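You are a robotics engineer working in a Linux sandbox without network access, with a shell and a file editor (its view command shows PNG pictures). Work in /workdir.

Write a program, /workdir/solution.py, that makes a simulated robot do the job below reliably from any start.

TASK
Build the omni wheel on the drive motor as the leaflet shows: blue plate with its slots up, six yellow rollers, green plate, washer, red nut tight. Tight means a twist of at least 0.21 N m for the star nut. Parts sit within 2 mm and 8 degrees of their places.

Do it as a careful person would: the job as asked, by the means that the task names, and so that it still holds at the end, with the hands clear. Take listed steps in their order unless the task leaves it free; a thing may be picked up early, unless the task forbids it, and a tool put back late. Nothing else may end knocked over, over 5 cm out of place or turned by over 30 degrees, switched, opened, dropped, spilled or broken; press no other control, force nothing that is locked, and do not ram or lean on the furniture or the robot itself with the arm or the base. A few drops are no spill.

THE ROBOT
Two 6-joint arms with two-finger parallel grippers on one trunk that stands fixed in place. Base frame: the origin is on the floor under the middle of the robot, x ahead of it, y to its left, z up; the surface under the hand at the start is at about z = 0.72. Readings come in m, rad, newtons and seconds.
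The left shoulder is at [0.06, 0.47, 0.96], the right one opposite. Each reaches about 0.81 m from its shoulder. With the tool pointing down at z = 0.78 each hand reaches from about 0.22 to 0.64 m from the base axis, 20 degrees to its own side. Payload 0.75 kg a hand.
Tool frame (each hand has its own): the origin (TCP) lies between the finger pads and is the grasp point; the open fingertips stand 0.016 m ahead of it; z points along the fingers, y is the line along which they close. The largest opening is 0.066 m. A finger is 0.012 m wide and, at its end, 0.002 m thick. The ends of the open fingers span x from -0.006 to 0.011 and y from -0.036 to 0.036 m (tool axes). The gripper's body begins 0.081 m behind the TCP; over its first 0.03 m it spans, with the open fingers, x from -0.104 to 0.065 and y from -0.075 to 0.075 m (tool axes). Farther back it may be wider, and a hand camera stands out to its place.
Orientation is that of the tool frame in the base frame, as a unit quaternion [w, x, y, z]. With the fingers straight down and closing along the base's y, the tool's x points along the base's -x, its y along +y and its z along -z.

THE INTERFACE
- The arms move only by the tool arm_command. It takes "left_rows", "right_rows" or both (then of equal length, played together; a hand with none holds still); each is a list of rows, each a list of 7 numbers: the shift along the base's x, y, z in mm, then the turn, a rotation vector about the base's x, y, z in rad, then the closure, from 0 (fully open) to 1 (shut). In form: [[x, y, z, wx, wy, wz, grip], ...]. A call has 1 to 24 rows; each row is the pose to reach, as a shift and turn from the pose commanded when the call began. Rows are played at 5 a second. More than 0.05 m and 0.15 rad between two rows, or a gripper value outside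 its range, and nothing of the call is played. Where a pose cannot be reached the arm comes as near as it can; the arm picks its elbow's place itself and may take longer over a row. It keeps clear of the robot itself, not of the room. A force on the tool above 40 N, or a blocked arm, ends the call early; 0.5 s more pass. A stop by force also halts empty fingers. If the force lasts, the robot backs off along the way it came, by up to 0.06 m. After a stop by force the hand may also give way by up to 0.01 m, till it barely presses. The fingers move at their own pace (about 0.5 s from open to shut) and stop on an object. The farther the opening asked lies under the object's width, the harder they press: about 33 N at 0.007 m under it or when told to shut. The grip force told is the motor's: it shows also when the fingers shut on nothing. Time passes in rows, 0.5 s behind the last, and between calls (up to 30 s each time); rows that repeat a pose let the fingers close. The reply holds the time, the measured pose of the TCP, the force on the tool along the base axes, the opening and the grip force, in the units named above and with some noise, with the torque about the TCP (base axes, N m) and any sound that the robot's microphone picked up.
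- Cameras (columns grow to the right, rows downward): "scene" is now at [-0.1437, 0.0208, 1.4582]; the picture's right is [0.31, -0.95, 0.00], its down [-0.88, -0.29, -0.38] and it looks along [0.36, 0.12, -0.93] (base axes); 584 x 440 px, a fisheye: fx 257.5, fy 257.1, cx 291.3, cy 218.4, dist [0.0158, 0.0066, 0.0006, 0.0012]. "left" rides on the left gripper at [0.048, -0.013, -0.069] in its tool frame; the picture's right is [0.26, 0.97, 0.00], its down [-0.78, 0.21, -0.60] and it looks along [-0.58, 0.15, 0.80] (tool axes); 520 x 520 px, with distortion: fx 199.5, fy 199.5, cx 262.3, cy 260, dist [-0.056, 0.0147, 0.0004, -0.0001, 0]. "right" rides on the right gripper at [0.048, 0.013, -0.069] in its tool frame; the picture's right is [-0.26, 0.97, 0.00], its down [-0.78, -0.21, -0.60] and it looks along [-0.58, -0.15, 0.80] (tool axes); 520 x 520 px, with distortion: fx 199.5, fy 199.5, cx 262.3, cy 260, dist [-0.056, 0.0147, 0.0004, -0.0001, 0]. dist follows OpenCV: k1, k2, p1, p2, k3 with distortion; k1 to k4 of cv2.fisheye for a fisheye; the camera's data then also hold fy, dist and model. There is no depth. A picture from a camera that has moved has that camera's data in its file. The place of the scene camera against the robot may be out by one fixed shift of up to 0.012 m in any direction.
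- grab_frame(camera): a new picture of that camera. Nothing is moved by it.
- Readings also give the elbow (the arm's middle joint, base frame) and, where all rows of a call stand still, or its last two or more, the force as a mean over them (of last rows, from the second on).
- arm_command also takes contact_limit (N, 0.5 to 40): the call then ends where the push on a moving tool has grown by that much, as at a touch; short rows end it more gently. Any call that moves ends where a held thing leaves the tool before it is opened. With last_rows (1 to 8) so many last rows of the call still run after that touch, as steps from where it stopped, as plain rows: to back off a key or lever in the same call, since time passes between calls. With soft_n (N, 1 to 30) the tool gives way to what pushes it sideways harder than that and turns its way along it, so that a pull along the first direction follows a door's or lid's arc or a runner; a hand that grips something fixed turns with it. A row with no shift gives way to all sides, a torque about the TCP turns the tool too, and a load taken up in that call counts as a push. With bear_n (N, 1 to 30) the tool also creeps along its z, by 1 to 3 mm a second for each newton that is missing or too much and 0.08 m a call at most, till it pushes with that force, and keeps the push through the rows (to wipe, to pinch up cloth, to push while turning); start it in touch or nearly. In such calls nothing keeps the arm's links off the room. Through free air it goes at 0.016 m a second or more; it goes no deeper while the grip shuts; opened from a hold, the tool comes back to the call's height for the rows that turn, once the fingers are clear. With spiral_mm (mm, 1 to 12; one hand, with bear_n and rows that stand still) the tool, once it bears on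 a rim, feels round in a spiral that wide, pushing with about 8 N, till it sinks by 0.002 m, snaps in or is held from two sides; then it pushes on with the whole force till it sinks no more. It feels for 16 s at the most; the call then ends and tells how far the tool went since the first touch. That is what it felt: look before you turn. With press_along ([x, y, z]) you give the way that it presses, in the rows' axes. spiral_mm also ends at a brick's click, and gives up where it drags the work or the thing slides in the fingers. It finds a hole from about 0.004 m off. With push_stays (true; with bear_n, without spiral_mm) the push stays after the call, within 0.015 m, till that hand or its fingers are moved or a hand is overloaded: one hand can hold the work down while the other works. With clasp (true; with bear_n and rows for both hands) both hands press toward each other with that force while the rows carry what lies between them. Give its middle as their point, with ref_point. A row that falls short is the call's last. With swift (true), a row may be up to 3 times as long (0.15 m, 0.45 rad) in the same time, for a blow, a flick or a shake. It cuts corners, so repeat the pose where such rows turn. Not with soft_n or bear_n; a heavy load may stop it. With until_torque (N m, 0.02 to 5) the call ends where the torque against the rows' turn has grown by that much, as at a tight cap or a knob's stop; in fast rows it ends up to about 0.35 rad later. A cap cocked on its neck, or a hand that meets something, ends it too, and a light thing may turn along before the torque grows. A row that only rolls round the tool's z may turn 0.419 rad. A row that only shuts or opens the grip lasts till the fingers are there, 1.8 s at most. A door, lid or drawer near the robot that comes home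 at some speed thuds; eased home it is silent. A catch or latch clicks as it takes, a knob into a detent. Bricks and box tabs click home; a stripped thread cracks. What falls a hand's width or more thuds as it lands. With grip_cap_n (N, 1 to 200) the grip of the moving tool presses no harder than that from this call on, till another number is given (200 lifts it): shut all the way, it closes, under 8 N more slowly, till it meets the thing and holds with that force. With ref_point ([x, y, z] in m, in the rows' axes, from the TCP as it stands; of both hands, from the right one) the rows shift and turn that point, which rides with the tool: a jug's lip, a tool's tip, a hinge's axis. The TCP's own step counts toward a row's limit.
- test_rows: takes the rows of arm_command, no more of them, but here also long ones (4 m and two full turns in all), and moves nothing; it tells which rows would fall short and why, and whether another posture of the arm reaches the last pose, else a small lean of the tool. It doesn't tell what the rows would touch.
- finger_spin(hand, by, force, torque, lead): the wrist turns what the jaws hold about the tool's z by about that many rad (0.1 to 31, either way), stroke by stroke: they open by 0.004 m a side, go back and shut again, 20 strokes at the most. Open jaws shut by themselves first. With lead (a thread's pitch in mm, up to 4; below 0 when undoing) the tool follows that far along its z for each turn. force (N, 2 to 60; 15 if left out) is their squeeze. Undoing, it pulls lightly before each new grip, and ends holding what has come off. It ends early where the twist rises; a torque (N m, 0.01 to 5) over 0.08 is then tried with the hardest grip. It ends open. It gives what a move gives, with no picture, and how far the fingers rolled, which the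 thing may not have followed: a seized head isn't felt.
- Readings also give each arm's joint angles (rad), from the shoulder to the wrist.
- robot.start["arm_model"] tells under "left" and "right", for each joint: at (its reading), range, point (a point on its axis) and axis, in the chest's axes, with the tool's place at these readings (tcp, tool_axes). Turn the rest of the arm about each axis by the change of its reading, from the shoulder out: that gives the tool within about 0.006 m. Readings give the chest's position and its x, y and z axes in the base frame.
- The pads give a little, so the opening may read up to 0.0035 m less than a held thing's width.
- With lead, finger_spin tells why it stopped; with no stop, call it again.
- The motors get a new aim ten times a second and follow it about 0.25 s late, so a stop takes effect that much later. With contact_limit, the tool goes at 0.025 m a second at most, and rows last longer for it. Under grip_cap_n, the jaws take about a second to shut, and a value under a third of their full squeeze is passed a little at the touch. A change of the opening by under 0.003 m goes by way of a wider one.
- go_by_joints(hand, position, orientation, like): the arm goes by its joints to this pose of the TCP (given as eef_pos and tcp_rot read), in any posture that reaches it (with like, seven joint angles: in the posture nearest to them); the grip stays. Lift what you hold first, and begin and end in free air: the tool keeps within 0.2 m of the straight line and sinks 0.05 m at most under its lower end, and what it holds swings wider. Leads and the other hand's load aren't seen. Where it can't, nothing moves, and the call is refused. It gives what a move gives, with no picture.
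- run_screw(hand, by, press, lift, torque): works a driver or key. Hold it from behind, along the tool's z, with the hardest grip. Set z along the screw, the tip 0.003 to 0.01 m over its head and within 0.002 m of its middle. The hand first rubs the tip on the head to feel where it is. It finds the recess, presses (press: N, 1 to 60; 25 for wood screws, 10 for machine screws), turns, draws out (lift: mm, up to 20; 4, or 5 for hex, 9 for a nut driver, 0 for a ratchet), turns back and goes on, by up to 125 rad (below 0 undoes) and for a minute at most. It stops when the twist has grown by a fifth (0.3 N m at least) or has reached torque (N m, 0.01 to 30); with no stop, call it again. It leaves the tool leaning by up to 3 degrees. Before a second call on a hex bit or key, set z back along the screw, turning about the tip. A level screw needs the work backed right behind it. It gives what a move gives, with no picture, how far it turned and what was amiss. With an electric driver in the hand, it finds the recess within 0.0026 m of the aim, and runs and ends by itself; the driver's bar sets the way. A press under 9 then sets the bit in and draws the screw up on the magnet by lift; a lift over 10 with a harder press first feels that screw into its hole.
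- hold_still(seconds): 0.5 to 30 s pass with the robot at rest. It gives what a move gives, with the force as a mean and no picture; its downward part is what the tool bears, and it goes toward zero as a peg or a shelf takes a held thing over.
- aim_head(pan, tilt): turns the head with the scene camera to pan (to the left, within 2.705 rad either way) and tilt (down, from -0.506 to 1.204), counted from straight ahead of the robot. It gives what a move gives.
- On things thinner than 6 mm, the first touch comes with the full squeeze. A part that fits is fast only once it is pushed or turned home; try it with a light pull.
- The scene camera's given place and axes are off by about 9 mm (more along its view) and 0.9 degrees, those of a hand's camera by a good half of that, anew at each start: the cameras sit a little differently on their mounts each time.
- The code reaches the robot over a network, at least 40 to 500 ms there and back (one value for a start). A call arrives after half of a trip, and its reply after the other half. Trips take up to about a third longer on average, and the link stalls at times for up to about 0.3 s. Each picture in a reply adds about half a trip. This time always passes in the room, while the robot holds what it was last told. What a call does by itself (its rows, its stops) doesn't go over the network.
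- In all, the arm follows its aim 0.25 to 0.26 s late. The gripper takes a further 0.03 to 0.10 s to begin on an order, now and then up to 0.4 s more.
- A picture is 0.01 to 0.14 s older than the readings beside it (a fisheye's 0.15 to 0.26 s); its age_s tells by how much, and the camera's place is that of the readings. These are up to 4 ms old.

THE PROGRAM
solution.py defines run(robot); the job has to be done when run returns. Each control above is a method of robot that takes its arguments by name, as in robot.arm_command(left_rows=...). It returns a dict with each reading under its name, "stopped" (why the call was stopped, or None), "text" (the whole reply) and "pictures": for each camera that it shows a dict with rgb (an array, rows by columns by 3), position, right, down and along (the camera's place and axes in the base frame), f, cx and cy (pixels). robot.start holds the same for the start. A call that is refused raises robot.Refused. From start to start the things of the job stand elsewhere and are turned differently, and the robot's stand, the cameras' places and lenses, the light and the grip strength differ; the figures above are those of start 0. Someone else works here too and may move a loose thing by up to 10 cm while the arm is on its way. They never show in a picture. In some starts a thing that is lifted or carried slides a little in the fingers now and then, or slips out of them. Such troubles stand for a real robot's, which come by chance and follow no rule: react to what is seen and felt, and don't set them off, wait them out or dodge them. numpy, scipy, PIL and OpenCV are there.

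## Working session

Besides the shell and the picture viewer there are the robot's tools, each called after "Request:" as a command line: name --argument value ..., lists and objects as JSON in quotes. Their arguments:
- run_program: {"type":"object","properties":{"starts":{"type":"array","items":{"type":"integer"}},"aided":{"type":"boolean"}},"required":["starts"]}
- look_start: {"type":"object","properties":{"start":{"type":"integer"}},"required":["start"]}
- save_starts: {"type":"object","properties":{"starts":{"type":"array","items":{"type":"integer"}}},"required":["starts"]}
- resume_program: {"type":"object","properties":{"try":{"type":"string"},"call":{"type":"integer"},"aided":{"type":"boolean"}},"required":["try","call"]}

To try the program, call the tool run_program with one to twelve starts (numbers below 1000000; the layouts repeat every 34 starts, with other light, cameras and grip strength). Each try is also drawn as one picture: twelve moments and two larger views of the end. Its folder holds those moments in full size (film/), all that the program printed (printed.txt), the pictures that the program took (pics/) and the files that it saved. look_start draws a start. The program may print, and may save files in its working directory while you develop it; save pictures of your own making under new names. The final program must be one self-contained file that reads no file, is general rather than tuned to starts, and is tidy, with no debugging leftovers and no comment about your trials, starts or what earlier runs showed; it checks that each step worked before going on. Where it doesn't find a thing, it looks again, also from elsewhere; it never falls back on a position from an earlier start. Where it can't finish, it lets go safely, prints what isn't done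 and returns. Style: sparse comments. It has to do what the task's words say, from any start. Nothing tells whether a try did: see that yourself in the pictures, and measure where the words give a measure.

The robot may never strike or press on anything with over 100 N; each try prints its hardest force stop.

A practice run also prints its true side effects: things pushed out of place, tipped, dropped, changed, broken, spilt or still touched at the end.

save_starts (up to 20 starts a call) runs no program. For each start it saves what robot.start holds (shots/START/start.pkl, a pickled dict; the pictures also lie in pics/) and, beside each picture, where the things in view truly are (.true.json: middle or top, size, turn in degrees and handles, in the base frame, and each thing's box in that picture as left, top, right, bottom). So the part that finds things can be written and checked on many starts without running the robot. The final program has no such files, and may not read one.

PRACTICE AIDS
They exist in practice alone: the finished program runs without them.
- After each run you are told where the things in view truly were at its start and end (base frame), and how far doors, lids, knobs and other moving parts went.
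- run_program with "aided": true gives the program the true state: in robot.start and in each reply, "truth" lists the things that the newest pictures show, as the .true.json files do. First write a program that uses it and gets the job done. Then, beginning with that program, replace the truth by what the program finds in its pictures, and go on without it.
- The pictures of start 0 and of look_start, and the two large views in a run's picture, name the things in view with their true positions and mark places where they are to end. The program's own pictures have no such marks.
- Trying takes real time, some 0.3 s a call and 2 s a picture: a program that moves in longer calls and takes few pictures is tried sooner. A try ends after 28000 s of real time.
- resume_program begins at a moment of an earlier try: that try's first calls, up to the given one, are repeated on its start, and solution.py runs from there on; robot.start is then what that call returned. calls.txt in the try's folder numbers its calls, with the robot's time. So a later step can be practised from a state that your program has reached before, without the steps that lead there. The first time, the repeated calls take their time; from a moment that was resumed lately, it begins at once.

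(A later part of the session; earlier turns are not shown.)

```bash
cd /workdir && wc -l src/*.py dev/*.py dev/*.sh && cat src/k_job.py
```

```text
    88 src/a_head.py
   107 src/b_view.py
    94 src/c_shape.py
   156 src/d_fit.py
   310 src/e_arm.py
    88 src/f_parts.py
   148 src/g_room.py
   188 src/h_gauge.py
   134 src/i_scene.py
   628 src/k_job.py
    42 dev/ba8.py
    21 dev/bias.py
    11 dev/calls.py
    39 dev/cam.py
    12 dev/close.py
    13 dev/downs.py
    52 dev/exp008.py
    24 dev/fake.py
   106 dev/lib.py
    11 dev/parts.py
    70 dev/plan.py
    12 dev/reach.py
     7 dev/sub.py
    24 dev/tunetest.py
    74 dev/xl.py
    36 dev/xlib.py
     2 dev/log.sh
     6 dev/mk.sh
     2 dev/par.sh
  2505 total
# ---------------------------------------------------------------- the job

HOVER = 38 * MM
RELAY = 25.0
WHEEL_ROOM = Shape([lathe([(56, 66), (56, 112), (22, 145)], 12)], 1.0)


class Trouble(Exception):
    """A step didn't work out."""


class Hopeless(Exception):
    """The job can't be finished."""


class Seat:
    """A place for a part: the pose T on a base thing, or in the base frame.

    Heights count in mm from there. The part touches nothing above the first of the stages, at the others
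    the robot feels whether it still follows, and it may stop short by slack. The fingers stay above floor."""

    def __init__(self, kind, base, T, stages, slack=1.6, floor=-100, twins=None):
        self.kind, self.base, self.T, self.twins = kind, base, T, twins or kind.twins
        self.stages, self.slack, self.floor = np.array(stages) * MM, slack * MM, floor * MM
        self.hover = self.stages[0] + 29 * MM
        self.part = None

    def place(self):
        return self.base.T @ self.T if self.base else self.T

    def tool(self, grip, up=0.0):
        """The tool's pose, grip being that in the part's frame."""
        place = self.place()
        T = place @ grip
        lowest = apply(T, TIP)[2] - TIP_HALF * abs(T[2, 0]) - 0.015 * abs(T[2, 1])
        return shifted(T, max(up, place[2, 3] + self.floor + 0.6 * MM - lowest) * UP)

    def holds(self, thing):
        d = min((gap(self.place() @ twin, thing.T) for twin in self.twins), key=lambda d: np.linalg.norm(d[3:]))
        L("sits", mmdeg(d), thing)
        return np.linalg.norm(d[:2]) < 1.9 * MM and d[2] < self.slack + 0.3 * MM and np.linalg.norm(d[3:5]) < 0.11


class Bench:
    """The table with all that is known to be on it, and the ways of getting about and looking."""

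    def __init__(self, robot):
        self.robot = robot
        self.arms = [Arm(robot, name) for name in HANDS]
        self.gauge = Gauge(self.arms)
        self.leaflet = self.motor = self.active = self.clear = self.head_view = None
        self.head_shift = np.zeros(3)
        self.margin = 0.025
        self.loose, self.leads = [], {}

    def room(self):
        return pose(np.r_[self.motor.T[:2, 3], TABLE], rz(heading(self.motor.T[:3, 0])))

    def obstacles(self, *without):
        things = [(t.kind.shape, t.T) for t in self.gauge.things if not t.holder and t not in without]
        return [(WALL, self.room()), (DECK, pose()), (STAND, self.leaflet)] + things

    def hand(self, arm, margin=0.0):
        load = (arm.held.kind, arm.held.T) if arm.held else ()
        return Hand(arm.opening, margin + self.margin, *load)

    @staticmethod
    def home(arm):
        return arm.chain.ik(pose((0.27, arm.chain.shoulder[1], 1.0), facing(0)))

    def travel(self, arm, q):
        if self.active is not arm:
            self.park()
        self.active = arm
        if arm.adrift:
            arm.pin(arm.q)
        way = route(arm.true, arm.q, q, self.hand(arm), self.obstacles())
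        if way is None:
            raise Trouble("there is no clear way")
        self.clear = None
        arm.follow([s for a, b in zip([arm.q] + way, way) for s in arm.divide(a, b, 0.04)], settle=2)
        self.clear = arm.tool()[2, 3]

    def park(self):
        if self.active:
            self.travel(self.active, self.home(self.active))
        self.active = None

    def nearest(self, p):
        return min(self.arms, key=lambda arm: max(np.linalg.norm((p - arm.true.shoulder)[:2]), 0.55)
                   - 0.02 * (arm is self.active))

    def picture(self, arm):
        return self.gauge.take(arm, self.robot.grab_frame(camera=arm.name)["pictures"][arm.name])

    def look_at(self, arm, p, distance=0.11, swing=0.0):
        """A picture of the point p, taken about that far from the fingers."""
        toward = heading(p - arm.true.shoulder)
        for yaws, farther in (([swing], 0), ([swing / 2], 0), ([0, -0.5, 0.5], 0), ([0, -0.5, 0.5], 0.04), ([0], 0.1)):
            turns = [facing(toward + yaw, lean) for yaw in yaws for lean in np.arange(0, 1.01, 0.125)]
            poses = [pose(p - R[:, 2] * (distance + farther), R) for R in turns]
            _, i = easiest(arm, poses, self.hand(arm, 0.01), self.obstacles(), most_lean=1.05)
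            if i is not None:
                self.travel(arm, arm.angles(poses[i]))
                return self.picture(arm)
        raise Trouble("a place is out of sight")

    def head_picture(self):
        self.park()
        self.head_view = View(self.robot.grab_frame(camera="scene")["pictures"]["scene"])
        self.head_view.T = shifted(self.head_view.T, self.head_shift)
        return self.head_view

    def survey(self):
        """Finds the leaflet and the motor beside it, roughly."""
        for pan, tilt in ((0, 0.9), (0.25, 0.8), (-0.25, 1.0)):
            self.robot.aim_head(pan=pan, tilt=tilt)
            leaflet, score = find_leaflet(self.head_picture())
            if score > 0.3:
                break
        else:
            raise Hopeless("the leaflet and the motor are not in sight")
        self.correct_head((TABLE - leaflet[2, 3]) * UP)
        self.motor = Thing(MOTOR, pose(find_motor(self.head_view, shifted(leaflet, self.head_shift))))
        self.gauge.expect(self.motor, [16, 16, 2, 2, 2, 40])
        self.leaflet = self.room() @ pose(-BESIDE_LEAFLET)

    def correct_head(self, shift):
        self.head_shift = self.head_shift + shift
        self.head_view.T = shifted(self.head_view.T, shift)

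    def note_leads(self, strength=0.45):
        """Notes where parts seem to lie in the head's last picture."""
        hidden = [(STAND, self.leaflet), (WHEEL_ROOM, self.room())]
        for kind in (BLUE, ROLLER, GREEN, NUT):
            self.leads[kind] = sightings(self.head_view, kind, self.room(), hidden, strength)
        L("leads", {kind.name: len(p) for kind, p in self.leads.items()})

    def tune(self, arm):
        """Learns an arm's errors from several looks at the motor; gives the pictures."""
        views = []
        for distance, swing in ((0.15, 0.0), (0.11, 0.8), (0.11, -0.8), (0.2, 0.4), (0.2, -0.4), (0.13, 0.0)):
            guess = self.motor.T
            view = self.look_at(arm, guess[:3, 3] + 0.06 * UP, distance, swing)
            self.gauge.loosen(self.motor, [0, 0, 0, 0, 0, 10])
            if self.gauge.measure(view, self.motor, 0.66, np.outer([0] if views else np.arange(-12, 13, 3) * DEG, UP)):
                views.append((view, inv(self.motor.T) @ view.T))
                shift = (self.motor.T - guess)[:3, 3] * [1, 1, 0]
                self.correct_head(shift)
                self.leaflet = shifted(self.leaflet, shift)
            if len(views) == 3:
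                for view, T in views:
                    view.T = self.motor.T @ T
                return [view for view, _ in views]
        raise Hopeless("the motor can't be made out")

    def begin(self):
        for arm in self.arms:
            self.gauge.measure(self.gauge.take(arm, self.robot.start["pictures"][arm.name]), None)
            arm.pin(arm.q + [0, -0.15, 0.12, 0, 0.03, 0])
            arm.follow(arm.divide(arm.q, self.home(arm), 0.045))
        self.survey()
        views = [view for arm in self.arms for view in self.tune(arm)]
        self.leaflet = place_leaflet(views, self.room() @ pose(-BESIDE_LEAFLET))
        self.margin = 0.0
        self.note_leads()
        L("motor", self.motor, "leaflet", self.leaflet[:2, 3], heading(self.leaflet[:3, 0]) / DEG)

    def drop(self, thing):
        self.gauge.forget(thing)
        self.loose = [t for t in self.loose if t is not thing]

    def lose(self, thing):
        p = thing.place()[:3, 3]
        self.drop(thing)
        self.leads.setdefault(thing.kind, []).insert(0, np.r_[p[:2], TABLE + 0.01])

    def lying(self, kind):
        return [t for t in self.loose if t.kind is kind]

    def overlaps(self, thing):
        return any(np.linalg.norm((t.T - thing.T)[:3, 3]) < min(t.kind.radius, thing.kind.radius)
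                   for t in self.gauge.things if t is not thing and not t.holder)

    def spot(self, view, wanted, tumbled=False):
        """Takes in the loose parts that a hand's picture shows well; the wanted kind may lie tilted."""
        for thing in self.loose:
            if self.gauge.in_sight(view, thing) > 0.7 and not self.gauge.track(view, thing):
                self.drop(thing)
        for kind in (BLUE, GREEN, NUT, ROLLER, WASHER):
            if kind is not WASHER:
                points = sightings(view, kind, self.room(), [(view.fingers, view.arm.tool())] + self.obstacles()[2:])
            elif wanted in (BLUE, WASHER):
                points = washer_sightings(view, self.room())
            else:
                continue
            for p in points:
                if kind is ROLLER or not self.lying(kind):
                    self.identify(view, kind, p, tumbled and kind is wanted)

    def identify(self, view, kind, p, tumbled):
        sight = p - view.T[:3, 3]
        thing = Thing(kind, pose(p + (kind.rest - kind.height / 2) * UP))
        if np.linalg.norm(sight) > 0.33 or self.overlaps(thing):
            return
        lean = 150 if tumbled else 120 if kind is ROLLER else 30
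        self.gauge.expect(thing, [3, 3, 3, lean, lean, 200], (0.025 if tumbled else 0.011) * sight / sight[2])
        share = 0.65 if kind.colour else 0.8
        if (self.gauge.measure(view, thing, share, kind.tumbles if tumbled else kind.turns)
                and self.gauge.in_sight(view, thing, 0) > 0.45 and not self.overlaps(thing)):
            self.gauge.level(thing)
            self.loose.append(thing)
            L("spotted", thing)
        else:
            self.gauge.forget(thing)

    def inspect(self, p, kind, distance=0.12, swing=0.0, tumbled=False):
        arm = self.nearest(p)
        arm.jaws(arm.WIDE)
        try:
            self.spot(self.look_at(arm, p, distance, swing), kind, tumbled)
        except Trouble:
            pass

    def follow_leads(self, kind, wanted, swings=(0.0,)):
        leads = self.leads.setdefault(kind, [])
        while leads and len(self.lying(kind)) < wanted:
            p = leads.pop(0)
            for swing in swings:
                if all(np.linalg.norm((t.T[:3, 3] - p)[:2]) > 0.02 for t in self.lying(kind)):
                    self.inspect(p, kind, 0.12, swing, swing != 0)

    def search(self, kind, wanted):
        """Looks for loose parts of a kind, ever more widely as long as none is known."""
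        self.follow_leads(kind, wanted)
        for strength in (0.45, 0.15):
            if not self.lying(kind) and kind.colour:
                self.head_picture()
                self.note_leads(strength)
                self.follow_leads(kind, wanted, (0.0, 0.7, -0.7))
        around = [(0.09, -0.05), (-0.08, -0.06), (-0.08, 0.06), (0.09, 0.05)]
        sweep = around + [(x, y) for y in (-0.17, -0.3) for x in (-0.1, 0.09)] + [(-0.11, y) for y in (0.17, 0.31, 0.45)]
        for tumbled in (False, True):
            for p in sweep:
                if self.lying(kind):
                    return
                self.inspect(apply(self.room(), (*p, 0)), kind, 0.16, 0.5 * tumbled, tumbled)
        if not self.lying(kind):
            raise Hopeless(f"no {kind.name} is to be seen")


class Job(Bench):
    def __init__(self, robot):
        super().__init__(robot)
        self.seats, self.setbacks, self.blocked = [], [], []
        self.trim = {}
        self.plan = None
        self.fails = 0

    # ------------------------------------------------------------ planning

    def taking(self, arm, thing, grip):
        """The strain of a grip on a thing, and the best pose of the tool for it in the thing's frame."""
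        ways = [twin @ grip.T for twin in thing.kind.twins]
        strain, i = easiest(arm, [thing.T @ T for T in ways], Hand(grip.opening), self.obstacles(thing), HOVER)
        return strain, None if i is None else ways[i]

    def placing(self, arm, seat, grip, held):
        """The same for setting down a part on which the tool has the pose held; gives the part's turn."""
        poses = [seat.tool(twin @ held) for twin in seat.twins]
        strain, i = easiest(arm, poses, Hand(grip.width + 5 * MM), self.obstacles(seat.base), seat.hover)
        return strain, None if i is None else seat.twins[i]

    def dislike(self, arm, grip, p):
        """Extra strain for what has gone wrong at that place before."""
        return sum(1.5 + 3 * (g is grip) for a, g, at in self.setbacks if a is arm and np.linalg.norm(at - p) < 0.015)

    def choose(self, things, seats):
        """The arm, thing, grip and seat to go on with."""
        kind = things[0].kind
        best = np.full((len(things), len(seats)), 1e3)
        ways = {}
        for arm in self.arms:
            for grip in kind.grips:
                take = [self.taking(arm, t, grip)[0] + self.dislike(arm, grip, t.T[:3, 3]) for t in things]
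                if min(take) == np.inf:
                    continue
                put = [self.placing(arm, seat, grip, grip.T)[0] if grip.final else np.inf for seat in seats]
                strain = np.add.outer(take, np.minimum(put, RELAY)) + 0.3 * (arm is not self.active)
                ways.update({(i, j): (arm, things[i], grip, seats[j]) for i, j in np.argwhere(strain < best)})
                best = np.minimum(best, strain)
        pairs = [pair for pair in zip(*linear_sum_assignment(best)) if pair in ways]
        L("choose", best.round(1).tolist())
        if not pairs:
            for thing in things:
                self.lose(thing)
            raise Trouble(f"the {kind.name} is out of reach")

        def urgency(pair):
            arm, thing, _, seat = ways[pair]
            astray = thing.T[2, 3] > TABLE + 0.05
            return astray, best[pair] < RELAY, arm is self.active, np.linalg.norm(seat.place()[:3, 3] - arm.true.shoulder)

        return ways[max(pairs, key=urgency)]

    def free_spots(self, kind, arms):
        """Bare places on the table with room for a part, those handiest for the arms first."""
        X, free = bare_table(self.head_view, self.room())
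        for p, radius in [(t.T[:3, 3], t.kind.radius) for t in self.gauge.things if not t.holder] + self.blocked:
            free = np.minimum(free, np.linalg.norm((X - p)[:, :2], axis=1) - radius)
        free = np.minimum(free, STAND.depth(apply(inv(self.leaflet), X))) - kind.radius
< truncated 15 characters >sum(np.maximum(np.linalg.norm((X - arm.true.shoulder)[:, :2], axis=1), 0.53) for arm in arms)
        cost = np.where((free > 0.004) & on_table(self.room(), X, 0.045), cost - 4 * np.minimum(free, 0.025), np.inf)
        while cost.min() < np.inf:
            p = X[cost.argmin()]
            cost[np.linalg.norm(X - p, axis=1) < 0.03] = np.inf
            yield p

    def stopover(self, arm, seats):
        """A place on the table for the part in the hand, from which it can be taken to one of the seats."""
        kind = arm.held.kind
        onward = [(min([np.inf] + [self.placing(other, seat, grip, grip.T)[0] for seat in seats]), other, grip)
                  for other in self.arms for grip in kind.grips if grip.final]
        onward = sorted((way for way in onward if way[0] < np.inf), key=lambda way: way[0])
        best = (np.inf, None, None)
        for n, p in enumerate(self.free_spots(kind, [arm] + [way[1] for way in onward[:1]])):
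            for turn in kind.turns[::2]:
                seat = Seat(kind, None, pose(p + kind.rest * UP, rot(turn)), (9, 5, 2, -1, -4), 7)
                put, twin = self.placing(arm, seat, arm.grip, inv(arm.held.T))
                total = put + (RELAY if onward else 0)
                for strain, other, grip in onward:
                    if put + strain + 1 < min(total, best[0]):
                        total = min(total, put + strain + self.taking(other, Thing(kind, seat.T), grip)[0])
                best = min(best, (total, seat, twin), key=lambda b: b[0])
            if best[0] < 5 + 0.6 * n:
                break
        L("stopover", best[0], n, best[1] and best[1].T[:3, 3])
        if best[1] is None:
            raise Hopeless(f"there is no place to set the {kind.name} down")
        return best[1:]

    # ------------------------------------------------------------ handling

    def close_in(self, arm, thing, grip, choice):
        """Brings the open fingers around a thing; choice() gives the tool's pose in its frame."""
        arm.jaws(grip.opening)
        for looks in range(5):
            way = choice()
            if way is None:
                raise Trouble(f"the {thing.kind.name} can't be gripped that way")
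            above = shifted(thing.T @ way, HOVER * UP)
            if np.abs(gap(arm.tool(), above) / np.repeat([0.005, 0.2], 3)).max() > 1 or arm.adrift:
                self.travel(arm, arm.angles(above))
                self.gauge.loosen(thing, [1.5, 1.5, 2.5, 20, 20, 30])
            elif looks:
                break
            self.look_for(arm, thing)

        def aim(up):
            return shifted(thing.T @ way, (up + self.trim.get((arm, grip), 0)) * UP)

        arm.land(lambda: aim(2 * MM), TIP, grip.depth / MM + 2, lambda: self.look_for(arm, thing), 1.0 * MM)
        arm.slide(apply(aim(0), TIP), TIP, 0.1, False)

    def squeeze(self, arm, kind, grip):
        arm.jaws(0)
        L("closed", arm.opening, arm.squeeze)
        if not -5 * MM < arm.opening - grip.width < 2 * MM:
            # Too wide a grip has met something lower down, too narrow a one has passed over the part.
            trim = self.trim.get((arm, grip), 0) + np.sign(arm.opening - grip.width) * MM
            self.trim[arm, grip] = np.clip(trim, -1 * MM, 2 * MM)
            arm.jaws(max(grip.opening, arm.opening + 10 * MM))
            raise Trouble(f"the grip on the {kind.name} failed")

    def fetch(self, arm, thing, grip):
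        self.setbacks.append((arm, grip, thing.T[:3, 3]))
        self.close_in(arm, thing, grip, lambda: self.taking(arm, thing, grip)[1])
        self.squeeze(arm, thing.kind, grip)
        self.setbacks.pop()
        self.drop(thing)
        thing.T = inv(arm.tool()) @ thing.T
        thing.T[1, 3] = 0
        thing.holder, arm.held, arm.grip = arm, thing, grip
        self.gauge.expect(thing, [1, 0.4, 1, 30, 60, 30])
        arm.glide(shifted(arm.tool(), HOVER * UP), free=False)
        self.look_down(arm)

    def look_for(self, arm, thing):
        if not self.gauge.track(self.picture(arm), thing):
            if thing in self.loose:
                self.lose(thing)
            raise Trouble(f"the {thing.kind.name} is no longer where it was")
        self.gauge.level(thing)
        L("seen", thing)

    def look_down(self, arm, seat=None):
        """Measures the part in the hand and what it is to go on."""
        view = self.picture(arm)
        if not self.gauge.track(view, arm.held) and (seat is None or seat.base):
            raise Trouble(f"the {arm.held.kind.name} can't be made out in the hand")
        L("held", mmdeg(min((gap(pose(), arm.held.T @ w @ arm.grip.T) for w in arm.held.kind.twins), key=lambda d: np.linalg.norm(d[3:]))), arm.held)
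        if seat and seat.base:
            self.gauge.measure(view, self.motor, 0.45)
            if seat.base is not self.motor and not self.gauge.track(view, seat.base):
                raise Trouble(f"the {seat.base.kind.name} can't be made out")

    def lower(self, arm, seat, twin):
        """Takes the part in the hand down to its seat."""
        thing = arm.held

        def aim(up):
            return seat.tool(twin @ inv(thing.T), up)

        self.travel(arm, arm.angles(aim(seat.hover)))
        self.look_down(arm, seat)
        arm.land(lambda: aim(seat.stages[0]), thing.T[:3, 3], 8, lambda: self.look_down(arm, seat),
                 (0.65 if seat.base else 2) * MM)
        for up in seat.stages[1:]:
            goal = apply(aim(up), thing.T[:3, 3])
            for _ in range(3):
                arm.slide(goal, thing.T[:3, 3], 0.2, False)
                short = thing.place()[2, 3] - goal[2]
                if short < 0.7 * MM:
                    break
            if short > 1.6 * MM:
                arm.relax()
                break
        L("down", (thing.place()[2, 3] - apply(aim(0), thing.T[:3, 3])[2]) / MM)
        if thing.place()[2, 3] - apply(aim(0), thing.T[:3, 3])[2] > seat.slack:
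            raise Trouble(f"the {thing.kind.name} doesn't go down")

    def let_go(self, arm, seat):
        thing = arm.held
        arm.jaws(arm.grip.width + 5 * MM)
        thing.T, thing.holder, arm.held = thing.place(), None, None
        if seat.base:
            thing.T[2, 3] = seat.place()[2, 3]
        self.gauge.tie(thing, seat.base or self.motor, [1, 1, 2, 30, 30, 40])
        self.loose.append(thing)
        arm.glide(shifted(arm.tool(), seat.hover * UP), free=False)
        arm.jaws(arm.WIDE)
        view = self.picture(arm)
        if seat.base and seat.base is not self.motor:
            self.gauge.track(view, seat.base)
        if not self.gauge.track(view, thing):
            self.lose(thing)
            raise Trouble(f"the {thing.kind.name} is not where it was set down")
        return thing

    def set_aside(self, arm, seats):
        seat, twin = self.stopover(arm, seats)
        self.blocked.append((seat.T[:3, 3], 0.0))
        self.lower(arm, seat, twin)
        self.blocked.pop()
        self.let_go(arm, seat)

    def look_around(self, things, swing):
        """Measures the motor and things on it from one side."""
        p = self.motor.T[:3, 3] + HEX_TOP * UP
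        arm = self.nearest(p)
        arm.jaws(arm.WIDE)
        view = self.look_at(arm, p, 0.075, swing)
        self.gauge.measure(view, self.motor, 0.45)
        return [t for t in things if self.gauge.in_sight(view, t) > 0.5 and not self.gauge.track(view, t)]

    def enter(self, thing, seats):
        """Counts a part as built if it sits on one of the seats."""
        for seat in seats:
            if seat.part is None and np.linalg.norm((seat.place() - thing.T)[:3, 3]) < 0.012 and seat.holds(thing):
                seat.part = thing
                self.loose.remove(thing)
                return True
        return False

    def step(self, seats):
        """Takes one part a step nearer to one of these empty seats."""
        arm, kind = self.active, seats[0].kind
        if not (arm and arm.held):
            self.search(kind, len(seats))
            if any(self.enter(thing, seats) for thing in self.lying(kind)):
                return
            arm, thing, grip, self.plan = self.choose(self.lying(kind), seats)
            L("plan", arm.name, thing, kind.grips.index(grip), seats.index(self.plan))
            self.fetch(arm, thing, grip)
            L("checkpoint", self)
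        if arm.grip.final and self.fails % 4 < 3:
            for seat in sorted(seats, key=lambda s: s is not self.plan):
                _, twin = self.placing(arm, seat, arm.grip, inv(arm.held.T))
                if twin is not None:
                    return self.put(arm, seat, twin)
        self.set_aside(arm, seats)
        raise Trouble(f"the {kind.name} has to be gripped anew")

    def put(self, arm, seat, twin):
        self.lower(arm, seat, twin)
        thing = self.let_go(arm, seat)
        for swing in (0.8, -0.8):
            if self.enter(thing, [seat]):
                return
            self.gauge.loosen(thing, [1, 1, 2, 40, 40, 40])
            self.look_around([seat.base, thing][seat.base is self.motor:], swing)
        if not self.enter(thing, [seat]):
            raise Trouble(f"the {thing.kind.name} doesn't sit right")

    def recover(self):
        """Gets the hand clear after a step that went wrong."""
        arm = self.active
        if arm is None:
            return
        arm.rest()
        if arm.held and arm.opening < arm.grip.width - 5 * MM:
            self.lose(arm.held)
            arm.held = None
        if self.clear and self.clear - arm.tool()[2, 3] > 8 * MM:
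            arm.glide(pose(np.r_[arm.tool()[:2, 3], self.clear], arm.tool()[:3, :3]), free=False)

    def persist(self, action, *args):
        """Repeats an action till it goes through."""
        for self.fails in range(14):
            try:
                if self.fails:
                    self.recover()
                L("checkpoint", self)
                return action(*args)
            except (Trouble, Interrupted, self.robot.Refused) as trouble:
                L("trouble", trouble)
                reason = trouble
        raise Hopeless(reason)

    def seats_for(self, kind):
        if kind is BLUE:
            return [Seat(kind, self.motor, pose((COLLAR_TOP + BLUE.rest) * UP, rz(SIXTH / 2)), (26.5, 22, 12, 0))]
        plate = self.seats[0].part
        if kind is ROLLER:
            pocket = pose((POCKET, 0, -AXLE_DEPTH), rz(np.pi / 2))
            return [Seat(kind, plate, twin @ pocket, (12.5, 7, 0), floor=AXLE_DEPTH / MM) for twin in BLUE.twins]
        if kind is GREEN:
            return [Seat(kind, plate, pose(), (17.5, 13, 7, 3, 0))]
        if kind is WASHER:
            return [Seat(kind, self.motor, pose(HEX_TOP * UP), (21.5, 16, 8, 0), floor=0)]
        return [Seat(kind, self.motor, pose(NUT_START * UP), (8, 3, 0, -2), 2.5, twins=WASHER.twins)]

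    def mount(self, kind):
        if all(seat.kind is not kind for seat in self.seats):
            self.seats += self.seats_for(kind)
        while empty := [seat for seat in self.seats if seat.kind is kind and seat.part is None]:
            self.persist(self.step, empty)

    # ------------------------------------------------------------ tightening

    def sweep(self, nut):
        """The arm and the grip for turning the nut, the yaw at which a stroke ends, and its greatest length."""
        best = (np.inf, None)
        for arm in self.arms:
            yaws = heading(nut.T[:3, 3] - arm.true.shoulder) + np.arange(-9, 10) * 12 * DEG
            for grip in NUT.grips:
                strain = [easiest(arm, [pose(nut.T[:3, 3], rz(yaw)) @ grip.T], Hand(grip.opening),
                                  self.obstacles(nut), HOVER)[0] for yaw in yaws]
                for steps, extra in ((6, 3.0), (11, 0.0)):
                    worst = ndimage.maximum_filter1d(strain, steps + 1, mode="constant", cval=np.inf, origin=-((steps + 1) // 2))
                    total = worst.min() + extra + self.dislike(arm, grip, nut.T[:3, 3])
                    if total < best[0]:
                        best = (total, (arm, grip, yaws[worst.argmin()], steps * 12 * DEG))
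        if best[1] is None:
            raise Hopeless("there is no room to turn the nut")
        L("strokes", best[0], best[1][0].name, NUT.grips.index(best[1][1]), best[1][2] / DEG, best[1][3] / DEG)
        return best[1]

    def swing(self, arm, angle, sink, pace, **options):
        """Turns the tool about the nut's axis."""
        axis, start = pose(self.seats[-1].part.T[:3, 3]), arm.tool()
        shares = np.linspace(0, 1, 2 + int(abs(angle) / pace))[1:]
        poses = [axis @ pose(-sink * s * UP, rz(angle * s)) @ inv(axis) @ start for s in shares]
        arm.glide(*poses, pace=0.03, turn=0.14, free=False, **options)

    def tighten(self):
        nut, cover = self.seats[-1].part, self.seats[-3].part
        arm, grip, end, room = self.sweep(nut)

        def length():
            return room - (end + room - heading(nut.T[:3, 0])) % SIXTH

        def start():
            return pose(nut.T[:3, 3], rz(end + length())) @ grip.T

        def height():
            return nut.T[2, 3] - cover.T[2, 3] - GREEN.height - WASHER.height

        self.close_in(arm, nut, grip, lambda: inv(nut.T) @ start())
        stops = 0
        for n in range(70):
            self.squeeze(arm, NUT, grip)
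            before, wanted = arm.tool(), length()
            try:
                self.swing(arm, -wanted, 1 * MM, 0.05 if height() < 2.5 * MM else 0.11, until_torque=0.3)
            except Interrupted:
                stops += 1
            turned = gap(before, arm.tool())[5]
            L("stroke", n, round(wanted / DEG), round(turned / DEG, 1), "height", round(height() / MM, 2), arm.opening,
              arm.reply[arm.name + "_ft_torque"], arm.reply[arm.name + "_wrist_force"])
            arm.jaws(grip.opening)
            nut.T = nudged(nut.T, np.array([0, 0, turned * PITCH / (2 * np.pi), 0, 0, turned]))
            if stops > 1:
                return
            self.swing(arm, gap(arm.tool(), start())[5], 0, 0.13)
            view = self.picture(arm)
            self.gauge.measure(view, cover, 0.45)
            self.gauge.loosen(nut, [0.1, 0.1, 0.2, 3, 3, 60])
            if not self.gauge.measure(view, nut, 0.45):
                raise Trouble("the nut can't be made out")
            L("miss", mmdeg(gap(arm.tool(), start())), nut)
            if abs(gap(arm.tool(), start())[5]) > 0.08:
                self.swing(arm, gap(arm.tool(), start())[5], 0, 0.13)
            if np.linalg.norm(apply(start(), TIP) - apply(arm.tool(), TIP)) > 1.2 * MM:
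                arm.slide(apply(start(), TIP), TIP, 0.1, False)
            if n % 6 == 5:
                L("checkpoint", self)

    def assemble(self):
        for kind in (BLUE, ROLLER, GREEN, WASHER, NUT):
            self.mount(kind)
        self.persist(self.tighten)
        self.recover()
        self.park()

    def build(self):
        self.begin()
        self.assemble()
```

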